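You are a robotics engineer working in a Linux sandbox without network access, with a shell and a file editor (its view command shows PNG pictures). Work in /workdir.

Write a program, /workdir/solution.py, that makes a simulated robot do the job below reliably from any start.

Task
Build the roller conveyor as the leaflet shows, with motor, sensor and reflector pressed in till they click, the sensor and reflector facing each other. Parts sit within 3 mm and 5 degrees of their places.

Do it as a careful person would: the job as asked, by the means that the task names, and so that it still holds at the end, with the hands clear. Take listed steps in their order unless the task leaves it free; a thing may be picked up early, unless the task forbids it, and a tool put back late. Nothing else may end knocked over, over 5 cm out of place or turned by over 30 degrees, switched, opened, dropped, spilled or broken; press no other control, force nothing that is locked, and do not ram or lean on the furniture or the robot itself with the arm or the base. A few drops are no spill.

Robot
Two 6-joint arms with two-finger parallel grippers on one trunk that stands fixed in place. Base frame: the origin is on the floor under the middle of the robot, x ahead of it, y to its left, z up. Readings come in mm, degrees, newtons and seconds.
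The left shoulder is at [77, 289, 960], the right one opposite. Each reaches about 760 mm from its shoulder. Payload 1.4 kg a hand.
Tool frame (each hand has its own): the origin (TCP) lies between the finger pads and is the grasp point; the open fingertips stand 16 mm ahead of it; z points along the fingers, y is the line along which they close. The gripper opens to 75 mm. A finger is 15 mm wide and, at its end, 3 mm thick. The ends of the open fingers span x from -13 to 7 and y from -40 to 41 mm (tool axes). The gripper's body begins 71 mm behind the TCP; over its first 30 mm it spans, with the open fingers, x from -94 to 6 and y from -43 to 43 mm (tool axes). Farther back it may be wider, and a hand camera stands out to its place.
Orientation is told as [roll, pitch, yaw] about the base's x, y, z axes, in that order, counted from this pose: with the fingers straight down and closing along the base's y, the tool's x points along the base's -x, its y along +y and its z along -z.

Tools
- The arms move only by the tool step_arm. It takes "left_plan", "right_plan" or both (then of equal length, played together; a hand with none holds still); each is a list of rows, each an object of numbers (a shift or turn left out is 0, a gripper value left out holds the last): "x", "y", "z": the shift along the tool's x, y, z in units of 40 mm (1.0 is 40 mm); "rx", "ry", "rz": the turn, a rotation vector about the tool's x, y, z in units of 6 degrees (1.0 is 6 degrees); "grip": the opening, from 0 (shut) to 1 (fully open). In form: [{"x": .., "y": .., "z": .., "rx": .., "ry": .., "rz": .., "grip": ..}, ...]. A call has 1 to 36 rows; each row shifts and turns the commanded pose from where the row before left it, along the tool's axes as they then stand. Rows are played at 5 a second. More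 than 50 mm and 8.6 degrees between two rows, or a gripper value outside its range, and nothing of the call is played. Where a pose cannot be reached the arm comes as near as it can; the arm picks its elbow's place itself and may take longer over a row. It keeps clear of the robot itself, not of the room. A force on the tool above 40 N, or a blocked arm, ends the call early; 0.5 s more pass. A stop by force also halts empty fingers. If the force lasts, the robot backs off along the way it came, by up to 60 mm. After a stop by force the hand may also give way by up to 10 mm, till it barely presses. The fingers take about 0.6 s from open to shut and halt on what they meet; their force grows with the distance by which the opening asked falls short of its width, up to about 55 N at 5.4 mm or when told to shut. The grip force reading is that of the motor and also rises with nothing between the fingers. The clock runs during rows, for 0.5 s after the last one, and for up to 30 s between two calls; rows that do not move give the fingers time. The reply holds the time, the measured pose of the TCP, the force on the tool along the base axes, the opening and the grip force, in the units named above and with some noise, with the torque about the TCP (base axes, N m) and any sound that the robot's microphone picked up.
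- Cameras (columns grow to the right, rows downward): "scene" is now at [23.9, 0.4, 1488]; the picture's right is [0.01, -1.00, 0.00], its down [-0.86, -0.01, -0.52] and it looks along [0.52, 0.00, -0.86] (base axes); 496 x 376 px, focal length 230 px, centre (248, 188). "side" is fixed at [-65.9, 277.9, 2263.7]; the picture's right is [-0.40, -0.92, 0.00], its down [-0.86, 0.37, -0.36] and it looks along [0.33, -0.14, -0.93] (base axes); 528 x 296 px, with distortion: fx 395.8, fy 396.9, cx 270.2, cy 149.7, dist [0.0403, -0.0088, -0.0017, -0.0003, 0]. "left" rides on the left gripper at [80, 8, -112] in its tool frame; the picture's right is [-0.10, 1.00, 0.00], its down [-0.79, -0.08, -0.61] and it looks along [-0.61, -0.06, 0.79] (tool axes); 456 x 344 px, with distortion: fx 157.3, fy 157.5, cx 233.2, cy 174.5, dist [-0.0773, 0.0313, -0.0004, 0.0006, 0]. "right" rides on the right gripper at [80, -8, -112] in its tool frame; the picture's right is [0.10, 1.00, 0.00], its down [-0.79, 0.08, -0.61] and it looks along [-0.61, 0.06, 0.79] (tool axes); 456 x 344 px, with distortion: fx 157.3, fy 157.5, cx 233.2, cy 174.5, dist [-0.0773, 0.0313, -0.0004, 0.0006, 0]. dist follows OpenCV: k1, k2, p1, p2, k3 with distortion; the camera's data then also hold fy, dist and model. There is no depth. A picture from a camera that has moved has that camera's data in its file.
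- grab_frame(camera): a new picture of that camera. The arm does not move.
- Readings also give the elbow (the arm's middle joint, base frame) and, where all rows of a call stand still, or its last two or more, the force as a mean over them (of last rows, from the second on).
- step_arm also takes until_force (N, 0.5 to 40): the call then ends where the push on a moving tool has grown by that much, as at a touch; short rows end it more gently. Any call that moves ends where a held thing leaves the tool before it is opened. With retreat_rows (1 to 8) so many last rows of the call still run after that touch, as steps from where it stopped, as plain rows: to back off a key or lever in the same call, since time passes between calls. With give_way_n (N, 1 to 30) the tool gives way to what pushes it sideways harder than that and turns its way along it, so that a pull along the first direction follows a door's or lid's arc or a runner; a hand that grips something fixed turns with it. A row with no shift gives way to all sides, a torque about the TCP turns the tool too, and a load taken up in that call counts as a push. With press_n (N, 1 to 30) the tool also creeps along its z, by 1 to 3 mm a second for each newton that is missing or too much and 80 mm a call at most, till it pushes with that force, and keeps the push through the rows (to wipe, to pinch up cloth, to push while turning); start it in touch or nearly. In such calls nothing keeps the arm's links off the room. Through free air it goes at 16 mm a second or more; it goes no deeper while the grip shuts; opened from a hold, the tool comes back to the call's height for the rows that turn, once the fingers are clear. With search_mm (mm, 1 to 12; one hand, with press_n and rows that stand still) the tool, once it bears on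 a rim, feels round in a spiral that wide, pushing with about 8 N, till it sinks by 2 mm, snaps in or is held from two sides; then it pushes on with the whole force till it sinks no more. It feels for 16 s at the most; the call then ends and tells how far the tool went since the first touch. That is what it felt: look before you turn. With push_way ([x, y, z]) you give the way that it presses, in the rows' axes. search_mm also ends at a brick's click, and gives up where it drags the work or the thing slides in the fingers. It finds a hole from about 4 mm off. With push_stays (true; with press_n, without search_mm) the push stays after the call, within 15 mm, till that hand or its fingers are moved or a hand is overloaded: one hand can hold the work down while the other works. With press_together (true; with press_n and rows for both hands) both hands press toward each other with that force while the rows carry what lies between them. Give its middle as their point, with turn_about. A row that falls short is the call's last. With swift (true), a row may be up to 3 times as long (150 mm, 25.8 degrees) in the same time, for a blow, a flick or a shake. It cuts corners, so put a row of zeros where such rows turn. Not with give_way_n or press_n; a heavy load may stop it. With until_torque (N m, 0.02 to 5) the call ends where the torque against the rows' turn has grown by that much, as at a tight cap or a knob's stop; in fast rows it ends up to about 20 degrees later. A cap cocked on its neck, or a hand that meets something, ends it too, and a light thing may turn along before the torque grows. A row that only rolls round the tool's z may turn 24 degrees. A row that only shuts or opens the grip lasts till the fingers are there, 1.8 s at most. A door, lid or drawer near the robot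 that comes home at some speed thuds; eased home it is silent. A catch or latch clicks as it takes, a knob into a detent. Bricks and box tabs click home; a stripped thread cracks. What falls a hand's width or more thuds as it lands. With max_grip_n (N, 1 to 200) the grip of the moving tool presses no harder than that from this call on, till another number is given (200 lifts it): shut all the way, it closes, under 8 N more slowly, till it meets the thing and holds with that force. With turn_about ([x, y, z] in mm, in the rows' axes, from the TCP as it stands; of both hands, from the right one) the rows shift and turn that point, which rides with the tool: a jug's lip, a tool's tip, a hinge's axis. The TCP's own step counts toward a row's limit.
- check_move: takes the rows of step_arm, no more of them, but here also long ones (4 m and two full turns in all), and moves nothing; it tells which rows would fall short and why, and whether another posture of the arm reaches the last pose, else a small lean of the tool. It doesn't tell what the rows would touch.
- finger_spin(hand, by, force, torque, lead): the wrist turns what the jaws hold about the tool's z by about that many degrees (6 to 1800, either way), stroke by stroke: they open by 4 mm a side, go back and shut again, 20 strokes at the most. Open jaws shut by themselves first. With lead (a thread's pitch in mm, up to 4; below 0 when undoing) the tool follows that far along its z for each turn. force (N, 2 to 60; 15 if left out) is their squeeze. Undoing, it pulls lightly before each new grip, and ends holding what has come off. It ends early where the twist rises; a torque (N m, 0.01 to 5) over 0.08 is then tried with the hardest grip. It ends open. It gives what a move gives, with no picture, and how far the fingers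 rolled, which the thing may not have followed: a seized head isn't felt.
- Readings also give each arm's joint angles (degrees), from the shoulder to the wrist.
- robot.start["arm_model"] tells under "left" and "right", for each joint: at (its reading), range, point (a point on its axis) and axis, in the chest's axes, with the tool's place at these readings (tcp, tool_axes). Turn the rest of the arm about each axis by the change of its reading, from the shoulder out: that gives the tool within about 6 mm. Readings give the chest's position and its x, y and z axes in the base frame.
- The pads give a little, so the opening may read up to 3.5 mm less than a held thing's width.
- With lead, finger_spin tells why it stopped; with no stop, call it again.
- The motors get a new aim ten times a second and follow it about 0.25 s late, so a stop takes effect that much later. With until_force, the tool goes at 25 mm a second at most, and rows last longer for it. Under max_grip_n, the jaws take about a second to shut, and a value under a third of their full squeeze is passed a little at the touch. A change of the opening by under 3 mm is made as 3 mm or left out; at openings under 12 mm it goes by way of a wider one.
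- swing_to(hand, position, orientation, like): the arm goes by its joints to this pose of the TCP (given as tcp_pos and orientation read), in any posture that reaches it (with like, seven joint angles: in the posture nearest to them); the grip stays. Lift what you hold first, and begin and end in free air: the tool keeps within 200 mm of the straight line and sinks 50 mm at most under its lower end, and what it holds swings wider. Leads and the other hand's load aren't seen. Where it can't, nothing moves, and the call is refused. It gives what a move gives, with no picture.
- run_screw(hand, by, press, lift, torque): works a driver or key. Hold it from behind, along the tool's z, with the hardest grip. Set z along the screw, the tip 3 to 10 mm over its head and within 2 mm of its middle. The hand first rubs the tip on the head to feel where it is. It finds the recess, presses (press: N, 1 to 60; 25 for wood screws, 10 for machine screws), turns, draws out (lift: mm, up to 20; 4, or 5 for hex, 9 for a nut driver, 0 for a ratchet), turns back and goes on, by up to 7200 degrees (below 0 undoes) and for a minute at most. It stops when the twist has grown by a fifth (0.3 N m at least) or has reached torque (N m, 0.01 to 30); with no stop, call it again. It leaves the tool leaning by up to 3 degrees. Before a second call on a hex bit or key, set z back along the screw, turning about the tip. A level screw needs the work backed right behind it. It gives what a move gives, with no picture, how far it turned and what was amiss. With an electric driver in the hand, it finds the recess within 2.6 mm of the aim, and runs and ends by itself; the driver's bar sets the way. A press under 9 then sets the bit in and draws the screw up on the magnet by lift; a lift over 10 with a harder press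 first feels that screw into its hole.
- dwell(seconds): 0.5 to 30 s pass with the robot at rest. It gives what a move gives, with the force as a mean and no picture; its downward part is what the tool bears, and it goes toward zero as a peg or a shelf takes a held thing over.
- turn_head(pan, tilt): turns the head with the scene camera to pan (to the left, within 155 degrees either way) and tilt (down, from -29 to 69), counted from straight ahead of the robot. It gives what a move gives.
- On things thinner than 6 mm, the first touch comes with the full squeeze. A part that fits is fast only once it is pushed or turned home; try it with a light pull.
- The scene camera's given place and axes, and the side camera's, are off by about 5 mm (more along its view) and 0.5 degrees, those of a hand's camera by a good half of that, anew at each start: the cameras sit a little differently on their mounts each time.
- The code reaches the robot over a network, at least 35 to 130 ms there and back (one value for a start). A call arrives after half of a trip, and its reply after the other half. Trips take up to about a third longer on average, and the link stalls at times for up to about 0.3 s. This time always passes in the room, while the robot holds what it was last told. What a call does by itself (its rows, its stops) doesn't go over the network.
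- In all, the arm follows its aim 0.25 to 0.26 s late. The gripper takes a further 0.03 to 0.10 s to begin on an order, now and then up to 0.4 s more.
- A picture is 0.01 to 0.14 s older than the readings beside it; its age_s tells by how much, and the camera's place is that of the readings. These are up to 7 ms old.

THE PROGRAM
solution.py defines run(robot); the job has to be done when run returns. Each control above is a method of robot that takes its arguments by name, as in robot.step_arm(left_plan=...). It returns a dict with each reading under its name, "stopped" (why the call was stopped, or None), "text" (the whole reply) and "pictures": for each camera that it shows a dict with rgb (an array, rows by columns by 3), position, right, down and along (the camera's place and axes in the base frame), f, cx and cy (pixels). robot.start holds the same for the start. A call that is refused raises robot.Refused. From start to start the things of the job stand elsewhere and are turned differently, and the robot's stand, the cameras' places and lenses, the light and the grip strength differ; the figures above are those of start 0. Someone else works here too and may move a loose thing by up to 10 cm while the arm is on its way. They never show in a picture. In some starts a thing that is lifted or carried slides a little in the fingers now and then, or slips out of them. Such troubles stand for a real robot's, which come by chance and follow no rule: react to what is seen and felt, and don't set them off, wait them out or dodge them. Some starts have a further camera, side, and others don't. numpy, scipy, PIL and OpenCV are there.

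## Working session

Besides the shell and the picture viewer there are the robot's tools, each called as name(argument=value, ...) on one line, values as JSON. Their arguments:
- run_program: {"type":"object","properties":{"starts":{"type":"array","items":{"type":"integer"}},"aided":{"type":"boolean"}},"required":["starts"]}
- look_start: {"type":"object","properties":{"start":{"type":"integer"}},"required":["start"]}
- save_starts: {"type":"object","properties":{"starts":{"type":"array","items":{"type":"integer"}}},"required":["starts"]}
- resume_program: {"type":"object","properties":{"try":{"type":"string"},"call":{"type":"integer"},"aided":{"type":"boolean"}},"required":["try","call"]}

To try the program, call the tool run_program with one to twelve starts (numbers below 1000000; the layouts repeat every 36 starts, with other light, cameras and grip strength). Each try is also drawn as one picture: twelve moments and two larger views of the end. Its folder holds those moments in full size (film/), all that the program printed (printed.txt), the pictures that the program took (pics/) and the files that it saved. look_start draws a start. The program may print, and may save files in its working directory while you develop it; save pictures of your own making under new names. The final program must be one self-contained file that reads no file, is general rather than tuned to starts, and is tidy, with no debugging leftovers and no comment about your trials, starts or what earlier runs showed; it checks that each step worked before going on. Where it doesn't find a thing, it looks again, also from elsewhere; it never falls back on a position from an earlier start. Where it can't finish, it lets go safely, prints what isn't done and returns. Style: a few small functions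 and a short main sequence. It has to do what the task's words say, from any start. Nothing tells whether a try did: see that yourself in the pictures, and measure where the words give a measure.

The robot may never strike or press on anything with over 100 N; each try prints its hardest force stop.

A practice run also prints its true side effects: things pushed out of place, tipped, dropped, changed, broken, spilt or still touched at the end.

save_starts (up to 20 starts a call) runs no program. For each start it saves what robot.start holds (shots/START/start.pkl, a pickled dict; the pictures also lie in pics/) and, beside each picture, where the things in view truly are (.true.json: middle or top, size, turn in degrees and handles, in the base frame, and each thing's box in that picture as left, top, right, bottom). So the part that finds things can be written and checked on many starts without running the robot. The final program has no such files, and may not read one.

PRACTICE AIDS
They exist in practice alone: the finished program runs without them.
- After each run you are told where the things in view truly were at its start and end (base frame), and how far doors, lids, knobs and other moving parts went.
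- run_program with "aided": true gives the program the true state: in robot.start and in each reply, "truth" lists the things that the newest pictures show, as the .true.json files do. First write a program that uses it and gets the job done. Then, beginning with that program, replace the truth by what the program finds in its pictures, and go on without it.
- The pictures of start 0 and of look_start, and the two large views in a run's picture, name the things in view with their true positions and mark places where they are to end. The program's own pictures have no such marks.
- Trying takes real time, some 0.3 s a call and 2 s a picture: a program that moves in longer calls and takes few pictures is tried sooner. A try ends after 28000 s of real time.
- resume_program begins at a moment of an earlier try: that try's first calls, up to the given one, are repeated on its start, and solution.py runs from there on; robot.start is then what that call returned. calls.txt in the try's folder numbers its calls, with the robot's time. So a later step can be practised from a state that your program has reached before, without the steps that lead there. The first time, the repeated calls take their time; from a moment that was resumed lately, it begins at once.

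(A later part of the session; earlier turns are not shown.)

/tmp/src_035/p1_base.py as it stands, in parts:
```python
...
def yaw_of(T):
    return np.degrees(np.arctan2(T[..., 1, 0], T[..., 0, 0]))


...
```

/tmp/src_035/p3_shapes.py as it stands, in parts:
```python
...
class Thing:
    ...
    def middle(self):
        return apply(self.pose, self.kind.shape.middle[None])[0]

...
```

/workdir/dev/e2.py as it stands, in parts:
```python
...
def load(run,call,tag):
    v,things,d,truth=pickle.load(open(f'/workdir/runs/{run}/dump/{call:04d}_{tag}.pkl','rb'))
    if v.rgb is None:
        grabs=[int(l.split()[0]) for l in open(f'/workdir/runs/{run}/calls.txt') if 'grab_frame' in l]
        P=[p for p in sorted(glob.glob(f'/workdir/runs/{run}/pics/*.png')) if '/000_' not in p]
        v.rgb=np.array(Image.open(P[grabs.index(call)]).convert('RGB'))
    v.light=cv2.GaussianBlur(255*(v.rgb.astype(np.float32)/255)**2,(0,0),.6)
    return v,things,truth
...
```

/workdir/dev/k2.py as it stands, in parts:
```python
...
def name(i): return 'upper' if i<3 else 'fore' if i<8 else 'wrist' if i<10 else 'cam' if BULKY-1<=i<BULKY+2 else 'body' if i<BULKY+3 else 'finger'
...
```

run_program(starts=[138,125,134,112,114,117,122,123,128,129,130,131], aided=true)

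```text
start 138: the program ran to its end; ended at 732 s after 247 calls; force stops 0; side effects: none; picture: runs/035_start138/film.png
truly, at the start (base frame, mm): conveyor bed middle [369.0, 29.0, 752.0], turned -92.0 degrees; side frame middle [387.0, 465.0, 775.0], turned 98.0 degrees; guide rail middle [219.0, 295.0, 748.0], turned -96.0 degrees; side frame middle [515.0, 460.0, 775.0], turned 99.0 degrees; guide rail middle [302.0, 421.0, 748.0], turned -85.0 degrees; drive roller middle [610.0, -232.0, 751.0], turned 27.0 degrees; steel roller middle [329.0, -426.0, 751.0], turned -69.0 degrees; steel roller middle [196.0, -218.0, 751.0], turned 165.0 degrees; steel roller middle [203.0, 85.0, 751.0], turned 163.0 degrees; steel roller middle [557.0, -441.0, 751.0], turned -90.0 degrees; end stop middle [594.0, -336.0, 770.0], turned -61.0 degrees; gear motor middle [204.0, -66.0, 754.0], turned -29.0 degrees; light sensor middle [423.0, -218.0, 800.0], turned -102.0 degrees; reflector middle [409.0, -281.0, 800.0], turned -102.0 degrees; roller cradle middle [315.0, -245.0, 746.0], turned -90.0 degrees; post stand middle [416.0, -250.0, 749.0], turned -102.0 degrees
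truly, at the end (base frame, mm): conveyor bed middle [369.0, 29.0, 752.0], turned -92.0 degrees; side frame middle [387.0, 465.0, 775.0], turned 98.0 degrees; guide rail middle [219.0, 295.0, 748.0], turned -96.0 degrees; side frame middle [515.0, 460.0, 775.0], turned 99.0 degrees; guide rail middle [302.0, 421.0, 748.0], turned -85.0 degrees; drive roller middle [610.0, -232.0, 751.0], turned 27.0 degrees; steel roller middle [329.0, -426.0, 751.0], turned -69.0 degrees; steel roller middle [196.0, -218.0, 751.0], turned 165.0 degrees; steel roller middle [203.0, 85.0, 751.0], turned 163.0 degrees; steel roller middle [557.0, -441.0, 751.0], turned -90.0 degrees; end stop middle [594.0, -336.0, 770.0], turned -61.0 degrees; gear motor middle [204.0, -66.0, 754.0], turned -29.0 degrees; light sensor middle [423.0, -218.0, 800.0], turned -102.0 degrees; reflector middle [409.0, -281.0, 800.0], turned -102.0 degrees; roller cradle middle [315.0, -245.0, 746.0], turned -90.0 degrees; post stand middle [416.0, -250.0, 749.0], turned -102.0 degrees
not finished: 0 too many troubles

start 125: the program ran to its end; ended at 2016 s after 1062 calls; force stops 0; side effects: none; picture: runs/035_start125/film.png
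truly, at the start (base frame, mm): conveyor bed middle [454.0, 113.0, 752.0], turned -167.0 degrees; side frame middle [520.0, 423.0, 775.0], turned -86.0 degrees; guide rail middle [362.0, 455.0, 748.0], turned -96.0 degrees; side frame middle [607.0, 412.0, 775.0], turned -83.0 degrees; guide rail middle [449.0, 422.0, 748.0], turned -97.0 degrees; drive roller middle [296.0, -162.0, 751.0], turned -24.0 degrees; steel roller middle [405.0, -248.0, 759.0], turned -93.0 degrees; steel roller middle [415.0, -72.0, 759.0], turned -93.0 degrees; steel roller middle [708.0, -277.0, 751.0], turned -171.0 degrees; steel roller middle [427.0, -472.0, 751.0], turned 5.0 degrees; end stop middle [575.0, -364.0, 770.0], turned -95.0 degrees; gear motor middle [585.0, -107.0, 754.0], turned -81.0 degrees; light sensor middle [516.0, -81.0, 800.0], turned -89.0 degrees; reflector middle [517.0, -146.0, 800.0], turned -89.0 degrees; roller cradle middle [410.0, -158.0, 746.0], turned -93.0 degrees; post stand middle [516.0, -113.0, 749.0], turned -89.0 degrees
truly, at the end (base frame, mm): conveyor bed middle [454.0, 113.0, 752.0], turned -167.0 degrees; side frame middle [466.0, 57.0, 786.0], turned 13.0 degrees; guide rail middle [444.0, 159.0, 817.0], turned -167.0 degrees; side frame middle [441.0, 169.0, 786.0], turned -167.0 degrees; guide rail middle [463.0, 68.0, 817.0], turned -167.0 degrees; drive roller middle [532.0, 131.0, 796.0], turned 13.0 degrees; steel roller middle [454.0, 114.0, 796.0], turned 13.0 degrees; steel roller middle [414.0, 105.0, 796.0], turned 13.0 degrees; steel roller middle [375.0, 95.0, 796.0], turned 13.0 degrees; steel roller middle [493.0, 123.0, 796.0], turned -167.0 degrees; end stop middle [350.0, 87.0, 807.0], turned 13.0 degrees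; gear motor middle [534.0, 123.0, 768.0], turned -167.0 degrees; light sensor middle [396.0, 189.0, 803.0], turned -167.0 degrees; reflector middle [434.0, 19.0, 803.0], turned -167.0 degrees
built 191

start 134: the program ran to its end; ended at 1805 s after 932 calls; force stops 0; side effects: none; picture: runs/035_start134/film.png
truly, at the start (base frame, mm): conveyor bed middle [341.0, 115.0, 752.0], turned 151.0 degrees; side frame middle [388.0, 446.0, 775.0], turned -85.0 degrees; guide rail middle [226.0, 436.0, 748.0], turned -71.0 degrees; side frame middle [569.0, 485.0, 775.0], turned -33.0 degrees; guide rail middle [315.0, 408.0, 748.0], turned -93.0 degrees; drive roller middle [341.0, -239.0, 759.0], turned -85.0 degrees; steel roller middle [437.0, -421.0, 751.0], turned -22.0 degrees; steel roller middle [330.0, -107.0, 759.0], turned -85.0 degrees; steel roller middle [204.0, -210.0, 751.0], turned 34.0 degrees; steel roller middle [337.0, -195.0, 759.0], turned -85.0 degrees; end stop middle [463.0, -324.0, 770.0], turned -111.0 degrees; gear motor middle [222.0, -107.0, 754.0], turned -155.0 degrees; light sensor middle [534.0, -168.0, 800.0], turned -86.0 degrees; reflector middle [538.0, -233.0, 800.0], turned -86.0 degrees; roller cradle middle [337.0, -193.0, 746.0], turned -85.0 degrees; post stand middle [536.0, -201.0, 749.0], turned -86.0 degrees
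truly, at the end (base frame, mm): conveyor bed middle [341.0, 115.0, 752.0], turned 151.0 degrees; side frame middle [312.0, 65.0, 786.0], turned -29.0 degrees; guide rail middle [226.0, 436.0, 748.0], turned -71.0 degrees; side frame middle [369.0, 165.0, 786.0], turned 151.0 degrees; guide rail middle [315.0, 408.0, 748.0], turned -93.0 degrees; drive roller middle [410.0, 75.0, 796.0], turned -30.0 degrees; steel roller middle [375.0, 95.0, 796.0], turned 150.0 degrees; steel roller middle [340.0, 114.0, 796.0], turned -30.0 degrees; steel roller middle [305.0, 133.0, 796.0], turned 150.0 degrees; steel roller middle [419.0, -151.0, 759.0], turned -58.0 degrees; end stop middle [463.0, -324.0, 770.0], turned -111.0 degrees; gear motor middle [407.0, 69.0, 768.0], turned 151.0 degrees; light sensor middle [534.0, -168.0, 800.0], turned -85.0 degrees; reflector middle [539.0, -233.0, 800.0], turned -85.0 degrees; roller cradle middle [416.0, -152.0, 746.0], turned -58.0 degrees; post stand middle [536.0, -200.0, 749.0], turned -85.0 degrees
not finished: 7 too many troubles

start 112: the program ran to its end; ended at 2309 s after 1047 calls; force stops 0; side effects: none; picture: runs/035_start112/film.png
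truly, at the start (base frame, mm): conveyor bed middle [512.0, 184.0, 752.0], turned -95.0 degrees; side frame middle [479.0, 522.0, 775.0], turned -91.0 degrees; guide rail middle [334.0, 362.0, 748.0], turned -79.0 degrees; side frame middle [609.0, 537.0, 775.0], turned -93.0 degrees; guide rail middle [533.0, 515.0, 748.0], turned -96.0 degrees; drive roller middle [514.0, -340.0, 751.0], turned 40.0 degrees; steel roller middle [415.0, -234.0, 759.0], turned -90.0 degrees; steel roller middle [415.0, -58.0, 759.0], turned -90.0 degrees; steel roller middle [306.0, -76.0, 751.0], turned -135.0 degrees; steel roller middle [415.0, -146.0, 759.0], turned -90.0 degrees; end stop middle [562.0, -250.0, 770.0], turned -104.0 degrees; gear motor middle [573.0, -26.0, 754.0], turned 61.0 degrees; light sensor middle [560.0, -109.0, 800.0], turned -83.0 degrees; reflector middle [567.0, -174.0, 800.0], turned -83.0 degrees; roller cradle middle [415.0, -145.0, 746.0], turned -90.0 degrees; post stand middle [563.0, -142.0, 749.0], turned -83.0 degrees
truly, at the end (base frame, mm): conveyor bed middle [512.0, 184.0, 752.0], turned -95.0 degrees; side frame middle [570.0, 179.0, 786.0], turned 85.0 degrees; guide rail middle [334.0, 362.0, 748.0], turned -79.0 degrees; side frame middle [454.0, 189.0, 786.0], turned -95.0 degrees; guide rail middle [533.0, 515.0, 748.0], turned -96.0 degrees; drive roller middle [518.0, 263.0, 796.0], turned -95.0 degrees; steel roller middle [508.0, 144.0, 796.0], turned -95.0 degrees; steel roller middle [415.0, -60.0, 759.0], turned -90.0 degrees; steel roller middle [514.0, 223.0, 796.0], turned -95.0 degrees; steel roller middle [510.0, 184.0, 796.0], turned -95.0 degrees; end stop middle [562.0, -250.0, 770.0], turned -104.0 degrees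; gear motor middle [527.0, 263.0, 768.0], turned -95.0 degrees; light sensor middle [560.0, -109.0, 800.0], turned -83.0 degrees; reflector middle [567.0, -174.0, 800.0], turned -83.0 degrees; roller cradle middle [415.0, -147.0, 746.0], turned -90.0 degrees; post stand middle [563.0, -142.0, 749.0], turned -83.0 degrees
not finished: 7 too many troubles

start 114: the program ran to its end; ended at 2191 s after 1080 calls; force stops 0; side effects: none; picture: runs/035_start114/film.png
truly, at the start (base frame, mm): conveyor bed middle [377.0, 101.0, 752.0], turned -92.0 degrees; side frame middle [393.0, 442.0, 775.0], turned -96.0 degrees; guide rail middle [259.0, 358.0, 748.0], turned 78.0 degrees; side frame middle [569.0, 455.0, 775.0], turned 27.0 degrees; guide rail middle [192.0, 504.0, 748.0], turned 82.0 degrees; drive roller middle [242.0, -130.0, 751.0], turned -173.0 degrees; steel roller middle [315.0, -284.0, 759.0], turned -90.0 degrees; steel roller middle [202.0, 10.0, 751.0], turned 28.0 degrees; steel roller middle [608.0, -168.0, 751.0], turned -8.0 degrees; steel roller middle [430.0, -406.0, 751.0], turned -93.0 degrees; end stop middle [409.0, -342.0, 770.0], turned -87.0 degrees; gear motor middle [389.0, -116.0, 754.0], turned -56.0 degrees; light sensor middle [465.0, -161.0, 800.0], turned -83.0 degrees; reflector middle [471.0, -225.0, 800.0], turned -83.0 degrees; roller cradle middle [315.0, -195.0, 746.0], turned -90.0 degrees; post stand middle [468.0, -193.0, 749.0], turned -83.0 degrees
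truly, at the end (base frame, mm): conveyor bed middle [377.0, 101.0, 752.0], turned -92.0 degrees; side frame middle [434.0, 99.0, 786.0], turned 88.0 degrees; guide rail middle [422.0, 98.0, 817.0], turned -92.0 degrees; side frame middle [319.0, 103.0, 786.0], turned -92.0 degrees; guide rail middle [330.0, 102.0, 817.0], turned -92.0 degrees; drive roller middle [380.0, 180.0, 796.0], turned -92.0 degrees; steel roller middle [378.0, 101.0, 796.0], turned -92.0 degrees; steel roller middle [373.0, 21.0, 796.0], turned 88.0 degrees; steel roller middle [374.0, 60.0, 796.0], turned -92.0 degrees; steel roller middle [377.0, 141.0, 796.0], turned -92.0 degrees; end stop middle [372.0, -5.0, 807.0], turned -92.0 degrees; gear motor middle [388.0, 180.0, 768.0], turned -92.0 degrees; light sensor middle [288.0, 63.0, 803.0], turned -92.0 degrees; reflector middle [464.0, 58.0, 803.0], turned -93.0 degrees; roller cradle middle [329.0, -201.0, 746.0], turned -88.0 degrees
built 243

start 117: the program ran to its end; ended at 1761 s after 977 calls; force stops 0; side effects: none; picture: runs/035_start117/film.png
truly, at the start (base frame, mm): conveyor bed middle [405.0, 108.0, 752.0], turned -82.0 degrees; side frame middle [442.0, 400.0, 775.0], turned -73.0 degrees; guide rail middle [292.0, 435.0, 748.0], turned 112.0 degrees; side frame middle [559.0, 485.0, 775.0], turned -80.0 degrees; guide rail middle [197.0, 319.0, 748.0], turned 90.0 degrees; drive roller middle [215.0, -258.0, 751.0], turned 165.0 degrees; steel roller middle [239.0, 10.0, 751.0], turned 5.0 degrees; steel roller middle [345.0, -140.0, 759.0], turned -98.0 degrees; steel roller middle [555.0, -408.0, 751.0], turned 19.0 degrees; steel roller middle [333.0, -227.0, 759.0], turned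 -98.0 degrees; end stop middle [456.0, -301.0, 770.0], turned -76.0 degrees; gear motor middle [629.0, -187.0, 754.0], turned -68.0 degrees; light sensor middle [489.0, -111.0, 800.0], turned -88.0 degrees; reflector middle [491.0, -176.0, 800.0], turned -88.0 degrees; roller cradle middle [333.0, -226.0, 746.0], turned -98.0 degrees; conveyor leaflet middle [683.0, 101.0, 873.0], turned -84.0 degrees
truly, at the end (base frame, mm): conveyor bed middle [405.0, 107.0, 752.0], turned -82.0 degrees; side frame middle [462.0, 115.0, 786.0], turned 98.0 degrees; guide rail middle [450.0, 113.0, 817.0], turned -82.0 degrees; side frame middle [348.0, 99.0, 786.0], turned -82.0 degrees; guide rail middle [359.0, 100.0, 817.0], turned 98.0 degrees; drive roller middle [394.0, 186.0, 796.0], turned 98.0 degrees; steel roller middle [400.0, 147.0, 796.0], turned 98.0 degrees; steel roller middle [411.0, 67.0, 796.0], turned -82.0 degrees; steel roller middle [405.0, 107.0, 796.0], turned 98.0 degrees; steel roller middle [416.0, 27.0, 796.0], turned -82.0 degrees; end stop middle [418.0, 2.0, 807.0], turned -82.0 degrees; gear motor middle [402.0, 188.0, 768.0], turned -82.0 degrees; light sensor middle [324.0, 56.0, 803.0], turned -82.0 degrees; reflector middle [498.0, 80.0, 803.0], turned -82.0 degrees; roller cradle middle [332.0, -228.0, 746.0], turned -98.0 degrees
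built 156

start 122: the program ran to its end; ended at 2124 s after 1259 calls; force stops 0; side effects: none; picture: runs/035_start122/film.png
truly, at the start (base frame, mm): conveyor bed middle [515.0, 98.0, 752.0], turned -92.0 degrees; side frame middle [455.0, 451.0, 775.0], turned -108.0 degrees; guide rail middle [359.0, 254.0, 748.0], turned -91.0 degrees; side frame middle [725.0, 411.0, 775.0], turned -17.0 degrees; guide rail middle [296.0, 242.0, 748.0], turned 84.0 degrees; drive roller middle [292.0, -74.0, 751.0], turned 158.0 degrees; steel roller middle [396.0, -413.0, 751.0], turned -56.0 degrees; steel roller middle [327.0, 57.0, 751.0], turned -13.0 degrees; steel roller middle [420.0, -146.0, 759.0], turned -79.0 degrees; steel roller middle [312.0, -194.0, 751.0], turned 24.0 degrees; end stop middle [608.0, -381.0, 770.0], turned -77.0 degrees; gear motor middle [726.0, -323.0, 754.0], turned -48.0 degrees; light sensor middle [546.0, -202.0, 800.0], turned -90.0 degrees; reflector middle [546.0, -267.0, 800.0], turned -90.0 degrees; roller cradle middle [428.0, -188.0, 746.0], turned -79.0 degrees
truly, at the end (base frame, mm): conveyor bed middle [515.0, 98.0, 752.0], turned -92.0 degrees; side frame middle [572.0, 96.0, 786.0], turned 89.0 degrees; guide rail middle [561.0, 97.0, 817.0], turned -92.0 degrees; side frame middle [457.0, 99.0, 786.0], turned -92.0 degrees; guide rail middle [468.0, 99.0, 817.0], turned 88.0 degrees; drive roller middle [518.0, 178.0, 796.0], turned -92.0 degrees; steel roller middle [515.0, 58.0, 796.0], turned -92.0 degrees; steel roller middle [516.0, 98.0, 796.0], turned 88.0 degrees; steel roller middle [514.0, 18.0, 796.0], turned -91.0 degrees; steel roller middle [517.0, 138.0, 796.0],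 turned 89.0 degrees; end stop middle [513.0, -8.0, 807.0], turned -91.0 degrees; gear motor middle [525.0, 178.0, 768.0], turned -92.0 degrees; light sensor middle [426.0, 61.0, 803.0], turned -92.0 degrees; reflector middle [601.0, 56.0, 803.0], turned -91.0 degrees
built 184

start 123: the program ran to its end; ended at 1680 s after 931 calls; force stops 0; side effects: none; picture: runs/035_start123/film.png
truly, at the start (base frame, mm): conveyor bed middle [494.0, -32.0, 752.0], turned 98.0 degrees; side frame middle [467.0, 320.0, 775.0], turned -78.0 degrees; guide rail middle [393.0, 330.0, 748.0], turned 97.0 degrees; side frame middle [663.0, 314.0, 775.0], turned -149.0 degrees; guide rail middle [298.0, 150.0, 748.0], turned 80.0 degrees; drive roller middle [674.0, -469.0, 751.0], turned -14.0 degrees; steel roller middle [398.0, -414.0, 759.0], turned -99.0 degrees; steel roller middle [425.0, -240.0, 759.0], turned -99.0 degrees; steel roller middle [334.0, -518.0, 751.0], turned 10.0 degrees; steel roller middle [310.0, -248.0, 751.0], turned -162.0 degrees; end stop middle [570.0, -406.0, 770.0], turned -117.0 degrees; gear motor middle [517.0, -579.0, 754.0], turned 36.0 degrees; light sensor middle [553.0, -238.0, 800.0], turned -88.0 degrees; reflector middle [554.0, -303.0, 800.0], turned -88.0 degrees; roller cradle middle [412.0, -326.0, 746.0], turned -99.0 degrees
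truly, at the end (base frame, mm): conveyor bed middle [494.0, -32.0, 752.0], turned 98.0 degrees; side frame middle [437.0, -40.0, 786.0], turned -82.0 degrees; guide rail middle [448.0, -39.0, 817.0], turned 99.0 degrees; side frame middle [551.0, -23.0, 786.0], turned 98.0 degrees; guide rail middle [540.0, -25.0, 817.0], turned 98.0 degrees; drive roller middle [506.0, -110.0, 796.0], turned -82.0 degrees; steel roller middle [481.0, 48.0, 796.0], turned -82.0 degrees; steel roller middle [490.0, 9.0, 796.0], turned -82.0 degrees; steel roller middle [499.0, -71.0, 796.0], turned 98.0 degrees; steel roller middle [493.0, -32.0, 796.0], turned -82.0 degrees; end stop middle [478.0, 74.0, 807.0], turned -82.0 degrees; gear motor middle [498.0, -112.0, 768.0], turned 98.0 degrees; light sensor middle [575.0, 20.0, 803.0], turned 99.0 degrees; reflector middle [401.0, -5.0, 803.0], turned 98.0 degrees; roller cradle middle [412.0, -326.0, 746.0], turned -99.0 degrees
built 138

start 128: the program ran to its end; ended at 1662 s after 901 calls; force stops 0; side effects: none; picture: runs/035_start128/film.png
truly, at the start (base frame, mm): conveyor bed middle [394.0, 43.0, 752.0], turned -96.0 degrees; side frame middle [342.0, 381.0, 775.0], turned -94.0 degrees; guide rail middle [246.0, 332.0, 748.0], turned 97.0 degrees; side frame middle [413.0, 362.0, 775.0], turned -97.0 degrees; guide rail middle [568.0, 361.0, 748.0], turned 78.0 degrees; drive roller middle [204.0, -341.0, 751.0], turned 28.0 degrees; steel roller middle [280.0, -505.0, 751.0], turned -162.0 degrees; steel roller middle [363.0, -169.0, 759.0], turned -92.0 degrees; steel roller middle [361.0, -213.0, 759.0], turned -92.0 degrees; steel roller middle [227.0, -129.0, 751.0], turned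 159.0 degrees; end stop middle [527.0, -412.0, 770.0], turned -61.0 degrees; gear motor middle [482.0, -312.0, 754.0], turned 170.0 degrees; light sensor middle [505.0, -166.0, 800.0], turned -101.0 degrees; reflector middle [492.0, -229.0, 800.0], turned -101.0 degrees; roller cradle middle [360.0, -255.0, 746.0], turned -92.0 degrees; post stand middle [498.0, -197.0, 749.0], turned -101.0 degrees
truly, at the end (base frame, mm): conveyor bed middle [394.0, 43.0, 752.0], turned -96.0 degrees; side frame middle [336.0, 49.0, 786.0], turned -96.0 degrees; guide rail middle [347.0, 47.0, 817.0], turned -96.0 degrees; side frame middle [451.0, 37.0, 786.0], turned 84.0 degrees; guide rail middle [439.0, 39.0, 817.0], turned -96.0 degrees; drive roller middle [401.0, 123.0, 796.0], turned 84.0 degrees; steel roller middle [399.0, 83.0, 796.0], turned -96.0 degrees; steel roller middle [391.0, 3.0, 796.0], turned -96.0 degrees; steel roller middle [395.0, 43.0, 796.0], turned -96.0 degrees; steel roller middle [384.0, -36.0, 796.0], turned 84.0 degrees; end stop middle [382.0, -62.0, 807.0], turned -95.0 degrees; gear motor middle [410.0, 122.0, 768.0], turned -96.0 degrees; light sensor middle [303.0, 13.0, 803.0], turned -96.0 degrees; reflector middle [477.0, -6.0, 803.0], turned -96.0 degrees; roller cradle middle [360.0, -258.0, 746.0], turned -92.0 degrees
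built 167

start 129: the program ran to its end; ended at 500 s after 185 calls; force stops 0; side effects: none; picture: runs/035_start129/film.png
truly, at the start (base frame, mm): conveyor bed middle [459.0, 127.0, 752.0], turned -169.0 degrees; side frame middle [543.0, 509.0, 775.0], turned 78.0 degrees; guide rail middle [337.0, 404.0, 748.0], turned 48.0 degrees; side frame middle [633.0, 548.0, 775.0], turned -100.0 degrees; guide rail middle [463.0, 383.0, 748.0], turned 96.0 degrees; drive roller middle [404.0, -433.0, 751.0], turned -178.0 degrees; steel roller middle [296.0, -151.0, 751.0], turned -12.0 degrees; steel roller middle [506.0, -111.0, 751.0], turned 178.0 degrees; steel roller middle [414.0, -142.0, 759.0], turned -94.0 degrees; steel roller middle [319.0, -378.0, 751.0], turned -140.0 degrees; end stop middle [655.0, -283.0, 770.0], turned -115.0 degrees; gear motor middle [669.0, -208.0, 754.0], turned -155.0 degrees; light sensor middle [581.0, -70.0, 800.0], turned -92.0 degrees; reflector middle [578.0, -135.0, 800.0], turned -92.0 degrees; roller cradle middle [411.0, -184.0, 746.0], turned -94.0 degrees
truly, at the end (base frame, mm): conveyor bed middle [459.0, 127.0, 752.0], turned -169.0 degrees; side frame middle [543.0, 509.0, 775.0], turned 78.0 degrees; guide rail middle [337.0, 404.0, 748.0], turned 48.0 degrees; side frame middle [633.0, 548.0, 775.0], turned -100.0 degrees; guide rail middle [463.0, 383.0, 748.0], turned 96.0 degrees; drive roller middle [404.0, -433.0, 751.0], turned -178.0 degrees; steel roller middle [296.0, -151.0, 751.0], turned -12.0 degrees; steel roller middle [506.0, -111.0, 751.0], turned 178.0 degrees; steel roller middle [414.0, -142.0, 759.0], turned -94.0 degrees; steel roller middle [319.0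, -378.0, 751.0], turned -140.0 degrees; end stop middle [655.0, -283.0, 770.0], turned -115.0 degrees; gear motor middle [754.0, -210.0, 754.0], turned -153.0 degrees; light sensor middle [581.0, -70.0, 800.0], turned -92.0 degrees; reflector middle [578.0, -135.0, 800.0], turned -92.0 degrees; post stand middle [579.0, -103.0, 749.0], turned -92.0 degrees; conveyor leaflet middle [761.0, 108.0, 873.0], turned -97.0 degrees
not finished: 0 too many troubles

start 130: the program ran to its end; ended at 1611 s after 899 calls; force stops 0; side effects: none; picture: runs/035_start130/film.png
truly, at the start (base frame, mm): conveyor bed middle [424.0, 65.0, 752.0], turned -86.0 degrees; side frame middle [436.0, 409.0, 775.0], turned -84.0 degrees; guide rail middle [253.0, 347.0, 748.0], turned -108.0 degrees; side frame middle [500.0, 463.0, 775.0], turned 87.0 degrees; guide rail middle [345.0, 400.0, 748.0], turned -105.0 degrees; drive roller middle [365.0, -290.0, 759.0], turned -90.0 degrees; steel roller middle [354.0, -425.0, 751.0], turned 124.0 degrees; steel roller middle [678.0, -184.0, 751.0], turned 73.0 degrees; steel roller middle [443.0, -242.0, 751.0], turned 178.0 degrees; steel roller middle [242.0, -85.0, 751.0], turned -7.0 degrees; end stop middle [590.0, -350.0, 770.0], turned -104.0 degrees; gear motor middle [259.0, 145.0, 754.0], turned -66.0 degrees; light sensor middle [502.0, -179.0, 800.0], turned -86.0 degrees; reflector middle [506.0, -244.0, 800.0], turned -86.0 degrees; roller cradle middle [365.0, -245.0, 746.0], turned -90.0 degrees; post stand middle [504.0, -211.0, 749.0], turned -86.0 degrees
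truly, at the end (base frame, mm): conveyor bed middle [424.0, 65.0, 752.0], turned -86.0 degrees; side frame middle [481.0, 68.0, 786.0], turned 94.0 degrees; guide rail middle [377.0, 62.0, 817.0], turned 94.0 degrees; side frame middle [366.0, 60.0, 786.0], turned -86.0 degrees; guide rail middle [470.0, 67.0, 817.0], turned 94.0 degrees; drive roller middle [416.0, 144.0, 796.0], turned -86.0 degrees; steel roller middle [419.0, 104.0, 796.0], turned 94.0 degrees; steel roller middle [428.0, -15.0, 796.0], turned 94.0 degrees; steel roller middle [426.0, 24.0, 796.0], turned -86.0 degrees; steel roller middle [425.0, 64.0, 796.0], turned 94.0 degrees; end stop middle [430.0, -42.0, 807.0], turned -86.0 degrees; gear motor middle [426.0, 145.0, 768.0], turned -86.0 degrees; light sensor middle [339.0, 19.0, 803.0], turned -86.0 degrees; reflector middle [514.0, 31.0, 803.0], turned -86.0 degrees; roller cradle middle [365.0, -246.0, 746.0], turned -90.0 degrees
built 125

start 131: the program ran to its end; ended at 1855 s after 1025 calls; force stops 0; side effects: none; picture: runs/035_start131/film.png
truly, at the start (base frame, mm): conveyor bed middle [512.0, 57.0, 752.0], turned -95.0 degrees; side frame middle [431.0, 435.0, 775.0], turned -93.0 degrees; guide rail middle [298.0, 353.0, 748.0], turned 99.0 degrees; side frame middle [696.0, 449.0, 775.0], turned -61.0 degrees; guide rail middle [370.0, 339.0, 748.0], turned 87.0 degrees; drive roller middle [560.0, -448.0, 751.0], turned 20.0 degrees; steel roller middle [296.0, -295.0, 751.0], turned 169.0 degrees; steel roller middle [315.0, -41.0, 751.0], turned -153.0 degrees; steel roller middle [432.0, -182.0, 759.0], turned -88.0 degrees; steel roller middle [707.0, -328.0, 751.0], turned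 103.0 degrees; end stop middle [559.0, -344.0, 770.0], turned -97.0 degrees; gear motor middle [627.0, -216.0, 754.0], turned 34.0 degrees; light sensor middle [545.0, -201.0, 800.0], turned -101.0 degrees; reflector middle [533.0, -265.0, 800.0], turned -101.0 degrees; roller cradle middle [433.0, -224.0, 746.0], turned -88.0 degrees; post stand middle [539.0, -233.0, 749.0], turned -101.0 degrees
truly, at the end (base frame, mm): conveyor bed middle [512.0, 57.0, 752.0], turned -95.0 degrees; side frame middle [570.0, 52.0, 786.0], turned 85.0 degrees; guide rail middle [558.0, 53.0, 817.0], turned 86.0 degrees; side frame middle [454.0, 62.0, 786.0], turned -95.0 degrees; guide rail middle [465.0, 61.0, 817.0], turned -94.0 degrees; drive roller middle [520.0, 136.0, 796.0], turned 85.0 degrees; steel roller middle [511.0, 57.0, 796.0], turned 85.0 degrees; steel roller middle [514.0, 97.0, 796.0], turned -95.0 degrees; steel roller middle [509.0, 17.0, 796.0], turned -95.0 degrees; steel roller middle [505.0, -23.0, 796.0], turned 85.0 degrees; end stop middle [504.0, -49.0, 807.0], turned -95.0 degrees; gear motor middle [526.0, 137.0, 768.0], turned -94.0 degrees; light sensor middle [422.0, 25.0, 803.0], turned -95.0 degrees; reflector middle [597.0, 11.0, 803.0], turned -95.0 degrees
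built 201
```

```bash
cd /workdir/runs; grep -E 'TROUBLE|take|EVENT|gripped' 035_start138/notes.txt | cut -c1-170 | head -40; echo; grep -E 'TROUBLE|take|EVENT|gripped|room' 035_start129/notes.txt | cut -c1-150 | head -14
```

```text
106 274s take motor 32.80 left 168 44.00
113 307s EVENT step_arm [left hand out of reach, approached as far as the arm can: row 4 (row 4: the arm would meet the robot's body; short by 12.0 mm and 2.0 degrees)]
114 308s TROUBLE the left arm was held up
127 337s take motor 33.32 right 195 40.00
131 361s EVENT step_arm [right hand out of reach, approached as far as the arm can: row 9 (row 9: the arm would meet the robot's body; short by 3.0 mm and 0.0 degrees)]
132 362s TROUBLE the right arm was held up
143 387s take motor 32.96 left 194 44.00
149 418s EVENT step_arm [left hand out of reach, approached as far as the arm can: row 4 (row 4: the arm would meet the robot's body; short by 7.0 mm and 1.0 degrees)]
150 419s TROUBLE the left arm was held up
163 447s take motor 34.31 right 169 40.00
167 471s EVENT step_arm [right hand out of reach, approached as far as the arm can: row 8 (row 8: the arm would meet the robot's body; short by 6.0 mm and 0.0 degrees)]
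168 472s TROUBLE the right arm was held up
176 494s take motor 33.82 left 168 44.00
183 526s EVENT step_arm [left hand out of reach, approached as far as the arm can: row 4 (row 4: the arm would meet the robot's body; short by 13.0 mm and 2.0 degrees)]
184 527s TROUBLE the left arm was held up
195 553s take motor 36.20 right 200 48.00
199 575s EVENT step_arm [right hand out of reach, approached as far as the arm can: row 7 (row 7: the arm would meet the robot's body; short by 4.0 mm and 0.0 degrees)]
200 576s TROUBLE the right arm was held up
208 600s take motor 38.16 right 195 40.00
212 623s EVENT step_arm [right hand out of reach, approached as far as the arm can: row 9 (row 9: the arm would meet the robot's body; short by 8.0 mm and 0.0 degrees)]
213 623s TROUBLE the right arm was held up
221 646s take motor 37.06 left 194 44.00
228 679s EVENT step_arm [left hand out of reach, approached as far as the arm can: row 4 (row 4: the arm would meet the robot's body; short by 4.0 mm and 1.0 degrees)]
229 680s TROUBLE the left arm was held up
242 708s take motor 34.87 right 169 40.00
246 731s EVENT step_arm [right hand out of reach, approached as far as the arm can: row 8 (row 8: the arm would meet the robot's body; short by 4.0 mm and 0.0 degrees)]
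247 732s TROUBLE the right arm was held up

102 218s room [22.90] [motor]
102 218s take motor 22.90 right 174 60.00
106 233s TROUBLE the motor is not where it was
117 254s room [inf] [motor]
117 254s take motor inf left 0 None
117 254s TROUBLE no way to grasp the motor
128 287s room [inf] [motor]
128 287s take motor inf left 0 None
128 287s TROUBLE no way to grasp the motor
136 319s room [inf] [motor]
136 319s take motor inf left 0 None
136 319s TROUBLE no way to grasp the motor
150 371s room [inf] [motor]
150 371s take motor inf left 0 None
```

```bash
cd /workdir/runs; for s in 134 112; do sed -n '/STEP 7/,$p' 035_start$s/notes.txt | grep -E 'TROUBLE|take|EVENT|gripped|room|detour|seek|slots|true ' | grep -vE ' (bed|both) ' | cut -c1-170 | head -40; echo; done
```

```text
683 1391s room [2.11] [steel roller]
683 1391s take steel roller 2.11 right 5 42.00
695 1410s gripped 26.00 22 [-4.0 -2.8 -2.6 -0.5 0.8 0.7]
698 1414s gripped 26.00 22 [-19.9 -9.7 -3.5 -2.0 4.4 0.6]
701 1418s gripped 25.80 22 [-37.9 -18.4 -0.5 -4.0 8.6 0.6]
703 1420s TROUBLE the steel roller is not in the fingers as it should be
714 1444s room [1.45] [steel roller]
714 1444s take steel roller 1.45 right 25 42.00
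722 1455s gripped 26.00 22 [-0.2 -0.5 1.0 0.2 -0.3 0.4]
725 1458s gripped 26.00 22 [-1.0 -0.4 -0.9 0.3 -0.0 0.3]
728 1462s gripped 26.00 22 [-1.3 -0.5 -1.4 0.3 -0.0 0.4]
730 1465s TROUBLE the steel roller is not in the fingers as it should be
741 1488s room [2.00] [steel roller]
741 1488s take steel roller 2.00 right 24 42.00
755 1507s gripped 26.00 22 [-6.1 -3.6 -2.5 -0.8 1.5 -0.0]
758 1512s gripped 25.80 22 [-13.0 -6.8 -5.3 -1.6 3.1 -0.1]
761 1516s gripped 25.80 22 [-17.8 -9.2 -5.7 -2.2 4.2 -0.3]
763 1519s TROUBLE the steel roller is not in the fingers as it should be
774 1542s room [1.58] [steel roller]
774 1542s take steel roller 1.58 right 23 42.00
782 1554s gripped 25.80 22 [-0.3 -0.9 0.3 -0.0 -0.1 -0.2]
785 1558s gripped 25.80 22 [-1.8 -1.1 -1.4 -0.0 0.2 -0.2]
788 1562s gripped 25.80 22 [-1.8 -1.2 -1.7 -0.0 0.2 -0.2]
790 1565s TROUBLE the steel roller is not in the fingers as it should be
801 1587s room [0.92] [steel roller]
801 1587s take steel roller 0.92 right 3 42.00
809 1600s gripped 25.80 22 [-0.7 -0.9 -1.5 -0.1 -0.1 0.0]
812 1604s gripped 25.80 22 [-2.8 -1.4 -3.2 -0.2 0.4 0.1]
815 1608s gripped 25.80 22 [-3.9 -2.1 -3.9 -0.4 0.8 0.1]
817 1610s TROUBLE the steel roller is not in the fingers as it should be
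828 1633s room [2.43] [steel roller]
828 1633s take steel roller 2.43 right 22 42.00
836 1646s gripped 25.80 22 [0.0 -0.2 0.8 0.2 -0.4 0.3]
839 1650s gripped 25.80 22 [-0.6 -0.5 -0.5 0.1 0.0 0.2]
842 1654s gripped 25.80 22 [-0.9 -0.6 -0.9 0.0 0.1 0.2]
844 1657s TROUBLE the steel roller is not in the fingers as it should be
855 1679s room [1.52] [steel roller]
855 1679s take steel roller 1.52 right 2 42.00
863 1692s gripped 25.80 22 [-1.4 -1.3 -1.4 -0.1 0.2 -0.1]
866 1697s gripped 25.80 22 [-2.6 -1.3 -3.3 -0.1 0.5 0.0]

836 1591s seek steel roller 0.66 ([514.0, 223.0, 796.0], -95.0, 15) [-0.0 -0.0 1.0] off [-54.1 4.1 -30.9]
839 1609s room [inf] [steel roller]
839 1609s take steel roller inf left 0 None
839 1609s TROUBLE no way to grasp the steel roller
849 1668s room [inf] [steel roller]
849 1668s take steel roller inf left 0 None
849 1668s TROUBLE no way to grasp the steel roller
858 1728s room [inf] [steel roller]
858 1728s take steel roller inf left 0 None
858 1728s TROUBLE no way to grasp the steel roller
868 1788s room [inf] [steel roller]
868 1788s take steel roller inf left 0 None
868 1788s TROUBLE no way to grasp the steel roller
877 1848s room [inf] [steel roller]
877 1848s take steel roller inf left 0 None
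877 1848s TROUBLE no way to grasp the steel roller
896 1924s seek steel roller 0.73 ([508.0, 144.0, 796.0], -95.0, 15) [0.1 0.0 1.0] off [-58.4 -22.8 -34.8]
896 1924s TROUBLE the steel roller is not where it was
912 1965s seek steel roller 0.54 ([510.0, 184.0, 796.0], -95.0, 15) [0.1 0.0 1.0] off [-31.0 15.8 -32.2]
934 2006s seek steel roller 0.52 ([415.0, -60.0, 759.0], -90.0, 8) [-0.1 0.0 1.0] off [-40.0 -46.7 -15.9]
1030 2219s seek steel roller 0.65 ([508.0, 144.0, 796.0], -95.0, 15) [-0.0 -0.0 1.0] off [-53.9 18.5 -31.0]
1030 2219s TROUBLE the steel roller is not where it was
1037 2248s room [inf] [steel roller]
1037 2248s take steel roller inf left 0 None
1037 2248s TROUBLE no way to grasp the steel roller
1047 2309s room [inf] [steel roller]
1047 2309s take steel roller inf left 0 None
1047 2309s TROUBLE no way to grasp the steel roller
```

```bash
cd /workdir/runs; sed -n '/STEP 7/,$p' 035_start134/notes.txt | grep -v nudge | head -34 | cut -c1-150; grep -n "cradle" 035_start134/notes.txt | cut -c1-120 | tail -22 | head -14; grep -n "def rested" -B8 -A16 ../src/p7_find.py
```

```text
678 1374s STEP 7 steel roller
683 1391s refresh steel roller 0.86 0.76 7.19 off [-1.4 1.6 -5.7]
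683 1391s twins [0.76] [0] [0.76]
683 1391s refresh end stop 1.00 1.17 2.75 off [-3.7 0.0 -1.1]
683 1391s room [2.11] [steel roller]
683 1391s take steel roller 2.11 right 5 42.00
686 1397s refresh steel roller 0.94 0.67 4.82 off [0.3 5.7 -7.5]
686 1397s twins [0.66] [0] [1.42]
686 1397s refresh reflector 0.95 0.90 5.76 off [-2.3 2.0 -0.8]
688 1400s close 30 0.59 69.16 [-0.4 0.8 0.7 -0.0 0.1 -0.2]
688 1400s close 30 0.55 131.68 [-0.1 0.7 0.4 -0.0 0.1 -0.3]
693 1406s close 0 0.66 71.41 [-0.9 -1.3 1.4 0.1 -0.0 1.2]
693 1406s close 0 0.56 202.44 [-0.4 -0.6 0.8 -0.1 0.1 0.5]
693 1406s twins [0.73] [0] [2.15]
695 1410s gripped 26.00 22 [-4.0 -2.8 -2.6 -0.5 0.8 0.7]
698 1414s gripped 26.00 22 [-19.9 -9.7 -3.5 -2.0 4.4 0.6]
701 1418s gripped 25.80 22 [-37.9 -18.4 -0.5 -4.0 8.6 0.6]
703 1420s TROUBLE the steel roller is not in the fingers as it should be
711 1435s follow 0.98 1.16 off [-8.9 2.0 -1.0]
714 1444s refresh steel roller 0.94 0.47 16.25 off [-7.2 10.9 -7.8]
714 1444s twins [0.51] [0] [2.66]
714 1444s refresh reflector 0.75 0.82 1.04 off [-2.6 1.9 -1.4]
714 1444s room [1.45] [steel roller]
714 1444s take steel roller 1.45 right 25 42.00
717 1449s refresh steel roller 0.98 0.65 9.21 off [-2.8 3.8 -6.9]
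717 1449s twins [0.73] [0] [3.39]
717 1449s refresh reflector 0.95 0.90 0.92 off [-3.2 2.1 -1.2]
719 1451s close 30 0.58 78.48 [-0.8 -0.5 2.5 0.2 -0.3 0.2]
719 1451s close 30 0.54 146.91 [0.6 0.7 0.9 0.1 -0.2 -0.0]
721 1453s close 0 0.60 82.56 [-2.2 -1.1 2.9 0.1 -0.1 1.2]
721 1453s close 0 0.55 230.18 [-0.9 -0.5 1.4 0.1 -0.2 0.4]
721 1453s twins [0.65] [0] [4.05]
722 1455s gripped 26.00 22 [-0.2 -0.5 1.0 0.2 -0.3 0.4]
725 1458s gripped 26.00 22 [-1.0 -0.4 -0.9 0.3 -0.0 0.3]
5:4 6s find cradle 0.80 1.14 [328.9 -190.6 744.6] off [-8.1 2.4 0.1]
65:91 210s refresh cradle 0.77 1.08 3.77 off [-5.1 0.5 0.3]
71:91 210s spot [331.9 -192.5 744.8] cradle 1
74:94 217s refresh cradle 0.70 1.10 3.20 off [-7.7 -0.8 0.4]
375:371 760s refresh cradle 0.73 0.99 4.32 off [-3.8 -0.1 -0.8]
553:526 1047s refresh cradle 0.84 0.98 4.94 off [-7.8 -0.0 1.6]
128-    return min(norm(apply(A @ turn('z', 180 * half), corners) - apply(B, corners), axis=1).max()
129-               for half in {0, kind.half_turn})
130-
131-
132-def lies_on(plate, point):
133-    return plate.kind.shape.holds(apply(inv(plate.pose), point[None]) * [1, 1, 0] + [0, 0, -1 if plate.kind is BED else 1])[0]
134-
135-
136:def rested(kind, pose, things):
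137-    """The nearest pose in which a thing lies flat, on the table or on a wooden holder. On other things it may lie anyhow."""
138-    rest = min([*kind.rests, *kind.falls], key=lambda r: norm(r[2, :3] - pose[2, :3]))
139-    level = flat(0, 0, 0, yaw_of(pose @ inv(rest))) @ rest
140-    middle = apply(pose, kind.shape.middle[None])
141-    under = {t.kind for t in things if t.kind in (BED, *HOLDERS) and lies_on(t, middle[0])}
142-    level = shift(*(middle - apply(level, kind.shape.middle[None]))[0, :2], TABLE + 8 * bool(under)) @ level
143-    propped = distance(kind, pose, level) > 10 and clearance(moved(pose, kind.balls), things, 0) < 6
144-    return pose if BED in under or propped else level
145-
146-
147-def shown_patches(view, thing, others):
148-    """The pixels of the patches on a thing's faces, and how large each one shows."""
149-    patches = thing.kind.shape.patches
150-    points, normals = apply(thing.pose, patches[:, :3]), patches[:, 3:6] @ thing.pose[:3, :3].T
151-    areas = np.maximum(((view.pose[:3, 3] - points) * normals).sum(1), 0) * patches[:, 6]
152-    return view.pixels(points), areas * unhidden(view, points, [thing, *others]) + 1e-9
```

```bash
cd /workdir/dev; sed -n 178,248p ../src/p7_find.py; python - <<'EOF'
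from e2 import *
cell,_,_=pickle.load(open('/workdir/runs/035_start134/step7.pkl','rb'))
print([(t.kind.name[-6:],*t.middle.round().astype(int).tolist(),round(yaw_of(t.pose))) for t in cell.things if not t.fitted],[k.name for k in cell.put_off])
EOF
grep -E 'cradle|STEP|TROUBLE' ../runs/035_start134/notes.txt | cut -c1-100 | head -20; python pic.py 2 1.6 035s134:683 035s134:686
```

```text
def examine(view, kind, pose, others):
    """Fit a resting thing to a view from about this pose; return it with a score from about 0 to 2."""
    thing = Thing(kind, rested(kind, pose, others))
    found = fit([view], [thing], shift(*thing.middle), (6, 6, 1.5, 0.5, 0.5, 500 / kind.shape.radius), COARSE[2:8], others)
    thing.pose = found.motion @ thing.pose
    crowded = clearance(moved(thing.pose, kind.balls), rivals(kind, others), 0) < -6
    edges = visible_edges(view, [thing], others)
    shown = np.sqrt(edges.lengths @ edges.sizes / (kind.shape.lengths @ np.where(kind.shape.smooth, 0.1, 0.45)))
    return thing, (found.quality + colour_support(view, thing, others)) * shown - crowded


def scan(view, kind, pose, others):
    """Examine a pose, and others along the thing's length, of which its long edges tell nothing."""
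    shifts = [x for x in (0, -8, 8, -16, 16, -24, 24, -40, 40) if abs(x) < kind.shape.radius / 3]
    found = [examine(view, kind, pose @ shift(x), others) for x in shifts]
    return found[np.argmax([score - 0.04 * bool(x) for (_, score), x in zip(found, shifts)])]


def judge(views, kind, pose, others):
    """Examine a pose in the three views that show it best."""
    points = apply(pose, kind.shape.points[::8])
    worth = np.array([unhidden(v, points, others).mean() * v.f[0] / norm(v.pose[:3, 3] - pose[:3, 3]) for v in views]) ** 2
    best = np.argsort(-worth)[:3]
    things, scores = zip(*[examine(views[i], kind, pose, others) for i in best])
    return things[np.argmax(scores * worth[best] ** 0.2)], np.average(scores, weights=worth[best] + 1e-9)


def find(views, kind, area, rim, others):
    """The best match for a kind of thing at rest within an area, and its score."""
    masks = [unexplained(view, rim, rivals(kind, others)) for view in views]
    found = [judge(views, kind, pose, others) for pose in itertools.islice(proposals(views, masks, kind, kind.rests, area), 4)]
    best = max(found, key=lambda f: f[1])
    return max([best] + [judge(views, kind, best[0].pose @ twin, others) for twin in kind.twins[1:]], key=lambda f: f[1])


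def tumbles(kind, heights):
    """Poses in which a part may have come to lie after a fall, with its lowest point at one of these heights."""
    for rest in [*kind.rests, *kind.falls]:
        x, y, z = np.ptp(apply(rest, kind.shape.corners), axis=0) / 2
        slopes = [[np.degrees(np.arcsin(rise / half)) for rise in range(-36, 37, 12) if abs(rise) < 0.7 * half] for half in (x, max(y, z))]
        for pitch, roll, height in itertools.product(*slopes, heights):
            pose = turn('y', pitch) @ turn('x', roll) @ rest
            yield shift(z=height - apply(pose, kind.shape.corners)[:, 2].min()) @ pose


def find_fallen(views, kind, area, rim, others):
    """The best match for a part that may lie anyhow within an area, on or against other things, and its score."""
    bed = next(t for t in others if t.kind is BED)
    heights = (0, 11, 23, 35, 47, 59, 70) if norm(bed.middle[:2] - area.mean(0)) < 260 else (0, 8)
    masks = [unexplained(view, rim, [t for t in rivals(kind, others) if not t.fitted and t is not bed]) for view in views]
    poses = proposals(views, masks, kind, tumbles(kind, heights), area)
    found = [(None, 0)]
    for pose in itertools.islice((p for p in itertools.islice(poses, 200) if abs(clearance(moved(p, kind.balls), others)) < 8), 16):
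        thing = Thing(kind, pose)
        for blurs in (COARSE[:4], COARSE[3:7]):
            frame = thing.pose @ shift(*kind.shape.middle)
            thing.pose = fit(views, [thing], frame, (8, 8, 8, 0.1 if kind in ROLLERS else 8, 8, 8), blurs, others).motion @ thing.pose
        found.append((thing, judge(views, kind, thing.pose, others)[1] + np.mean([marking_support(v, thing, others) for v in views]) / 3))
    note('fallen', [f[1] for f in found])  #dbg
    return max(found, key=lambda f: f[1])


def orient(view, part, others):
    """Tell which way round a part lies, by this view and the earlier ones. Return whether that has changed."""
    twins = [scan(view, part.kind, part.pose @ twin, others) for twin in part.kind.twins]
    votes = part.votes + np.array([score + marking_support(view, thing, others) for thing, score in twins])
    note('twins', [t[1] for t in twins], [marking_support(view, t[0], others) for t in twins], list(votes))  #dbg
    best = votes.argmax()
    part.pose, part.votes = twins[best][0].pose if best else part.pose, np.roll(votes, -best)
    return best > 0

[('mount', 7, 5, 852, 0), ('bed', 333, 117, 753, 151), ('eaflet', 623, 128, 873, 3), ('e rail', 308, 413, 748, 87), ('cradle', 329, -194, 746, -85), ('stand', 530, -201, 744, -85), ('d stop', 462, -325, 769, -21), ('e rail', 217, 439, 748, -71), ('sensor', 531, -166, 799, 2), ('lector', 541, -232, 799, -179), ('roller', 387, -166, 751, 33)] []
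4 6s find cradle 0.80 1.14 [328.9 -190.6 744.6] off [-8.1 2.4 0.1]
66 157s STEP 0 motor
91 210s refresh cradle 0.77 1.08 3.77 off [-5.1 0.5 0.3]
91 210s spot [331.9 -192.5 744.8] cradle 1
94 217s refresh cradle 0.70 1.10 3.20 off [-7.7 -0.8 0.4]
184 432s TROUBLE the left arm was held up
248 554s STEP 1 side frame
315 655s STEP 2 side frame
363 739s STEP 3 drive roller
371 760s refresh cradle 0.73 0.99 4.32 off [-3.8 -0.1 -0.8]
445 886s STEP 4 steel roller
457 915s TROUBLE the steel roller is not where it was
523 1037s STEP 5 steel roller
526 1047s refresh cradle 0.84 0.98 4.94 off [-7.8 -0.0 1.6]
602 1205s STEP 6 steel roller
678 1374s STEP 7 steel roller
703 1420s TROUBLE the steel roller is not in the fingers as it should be
730 1465s TROUBLE the steel roller is not in the fingers as it should be
763 1519s TROUBLE the steel roller is not in the fingers as it should be
790 1565s TROUBLE the steel roller is not in the fingers as it should be
```

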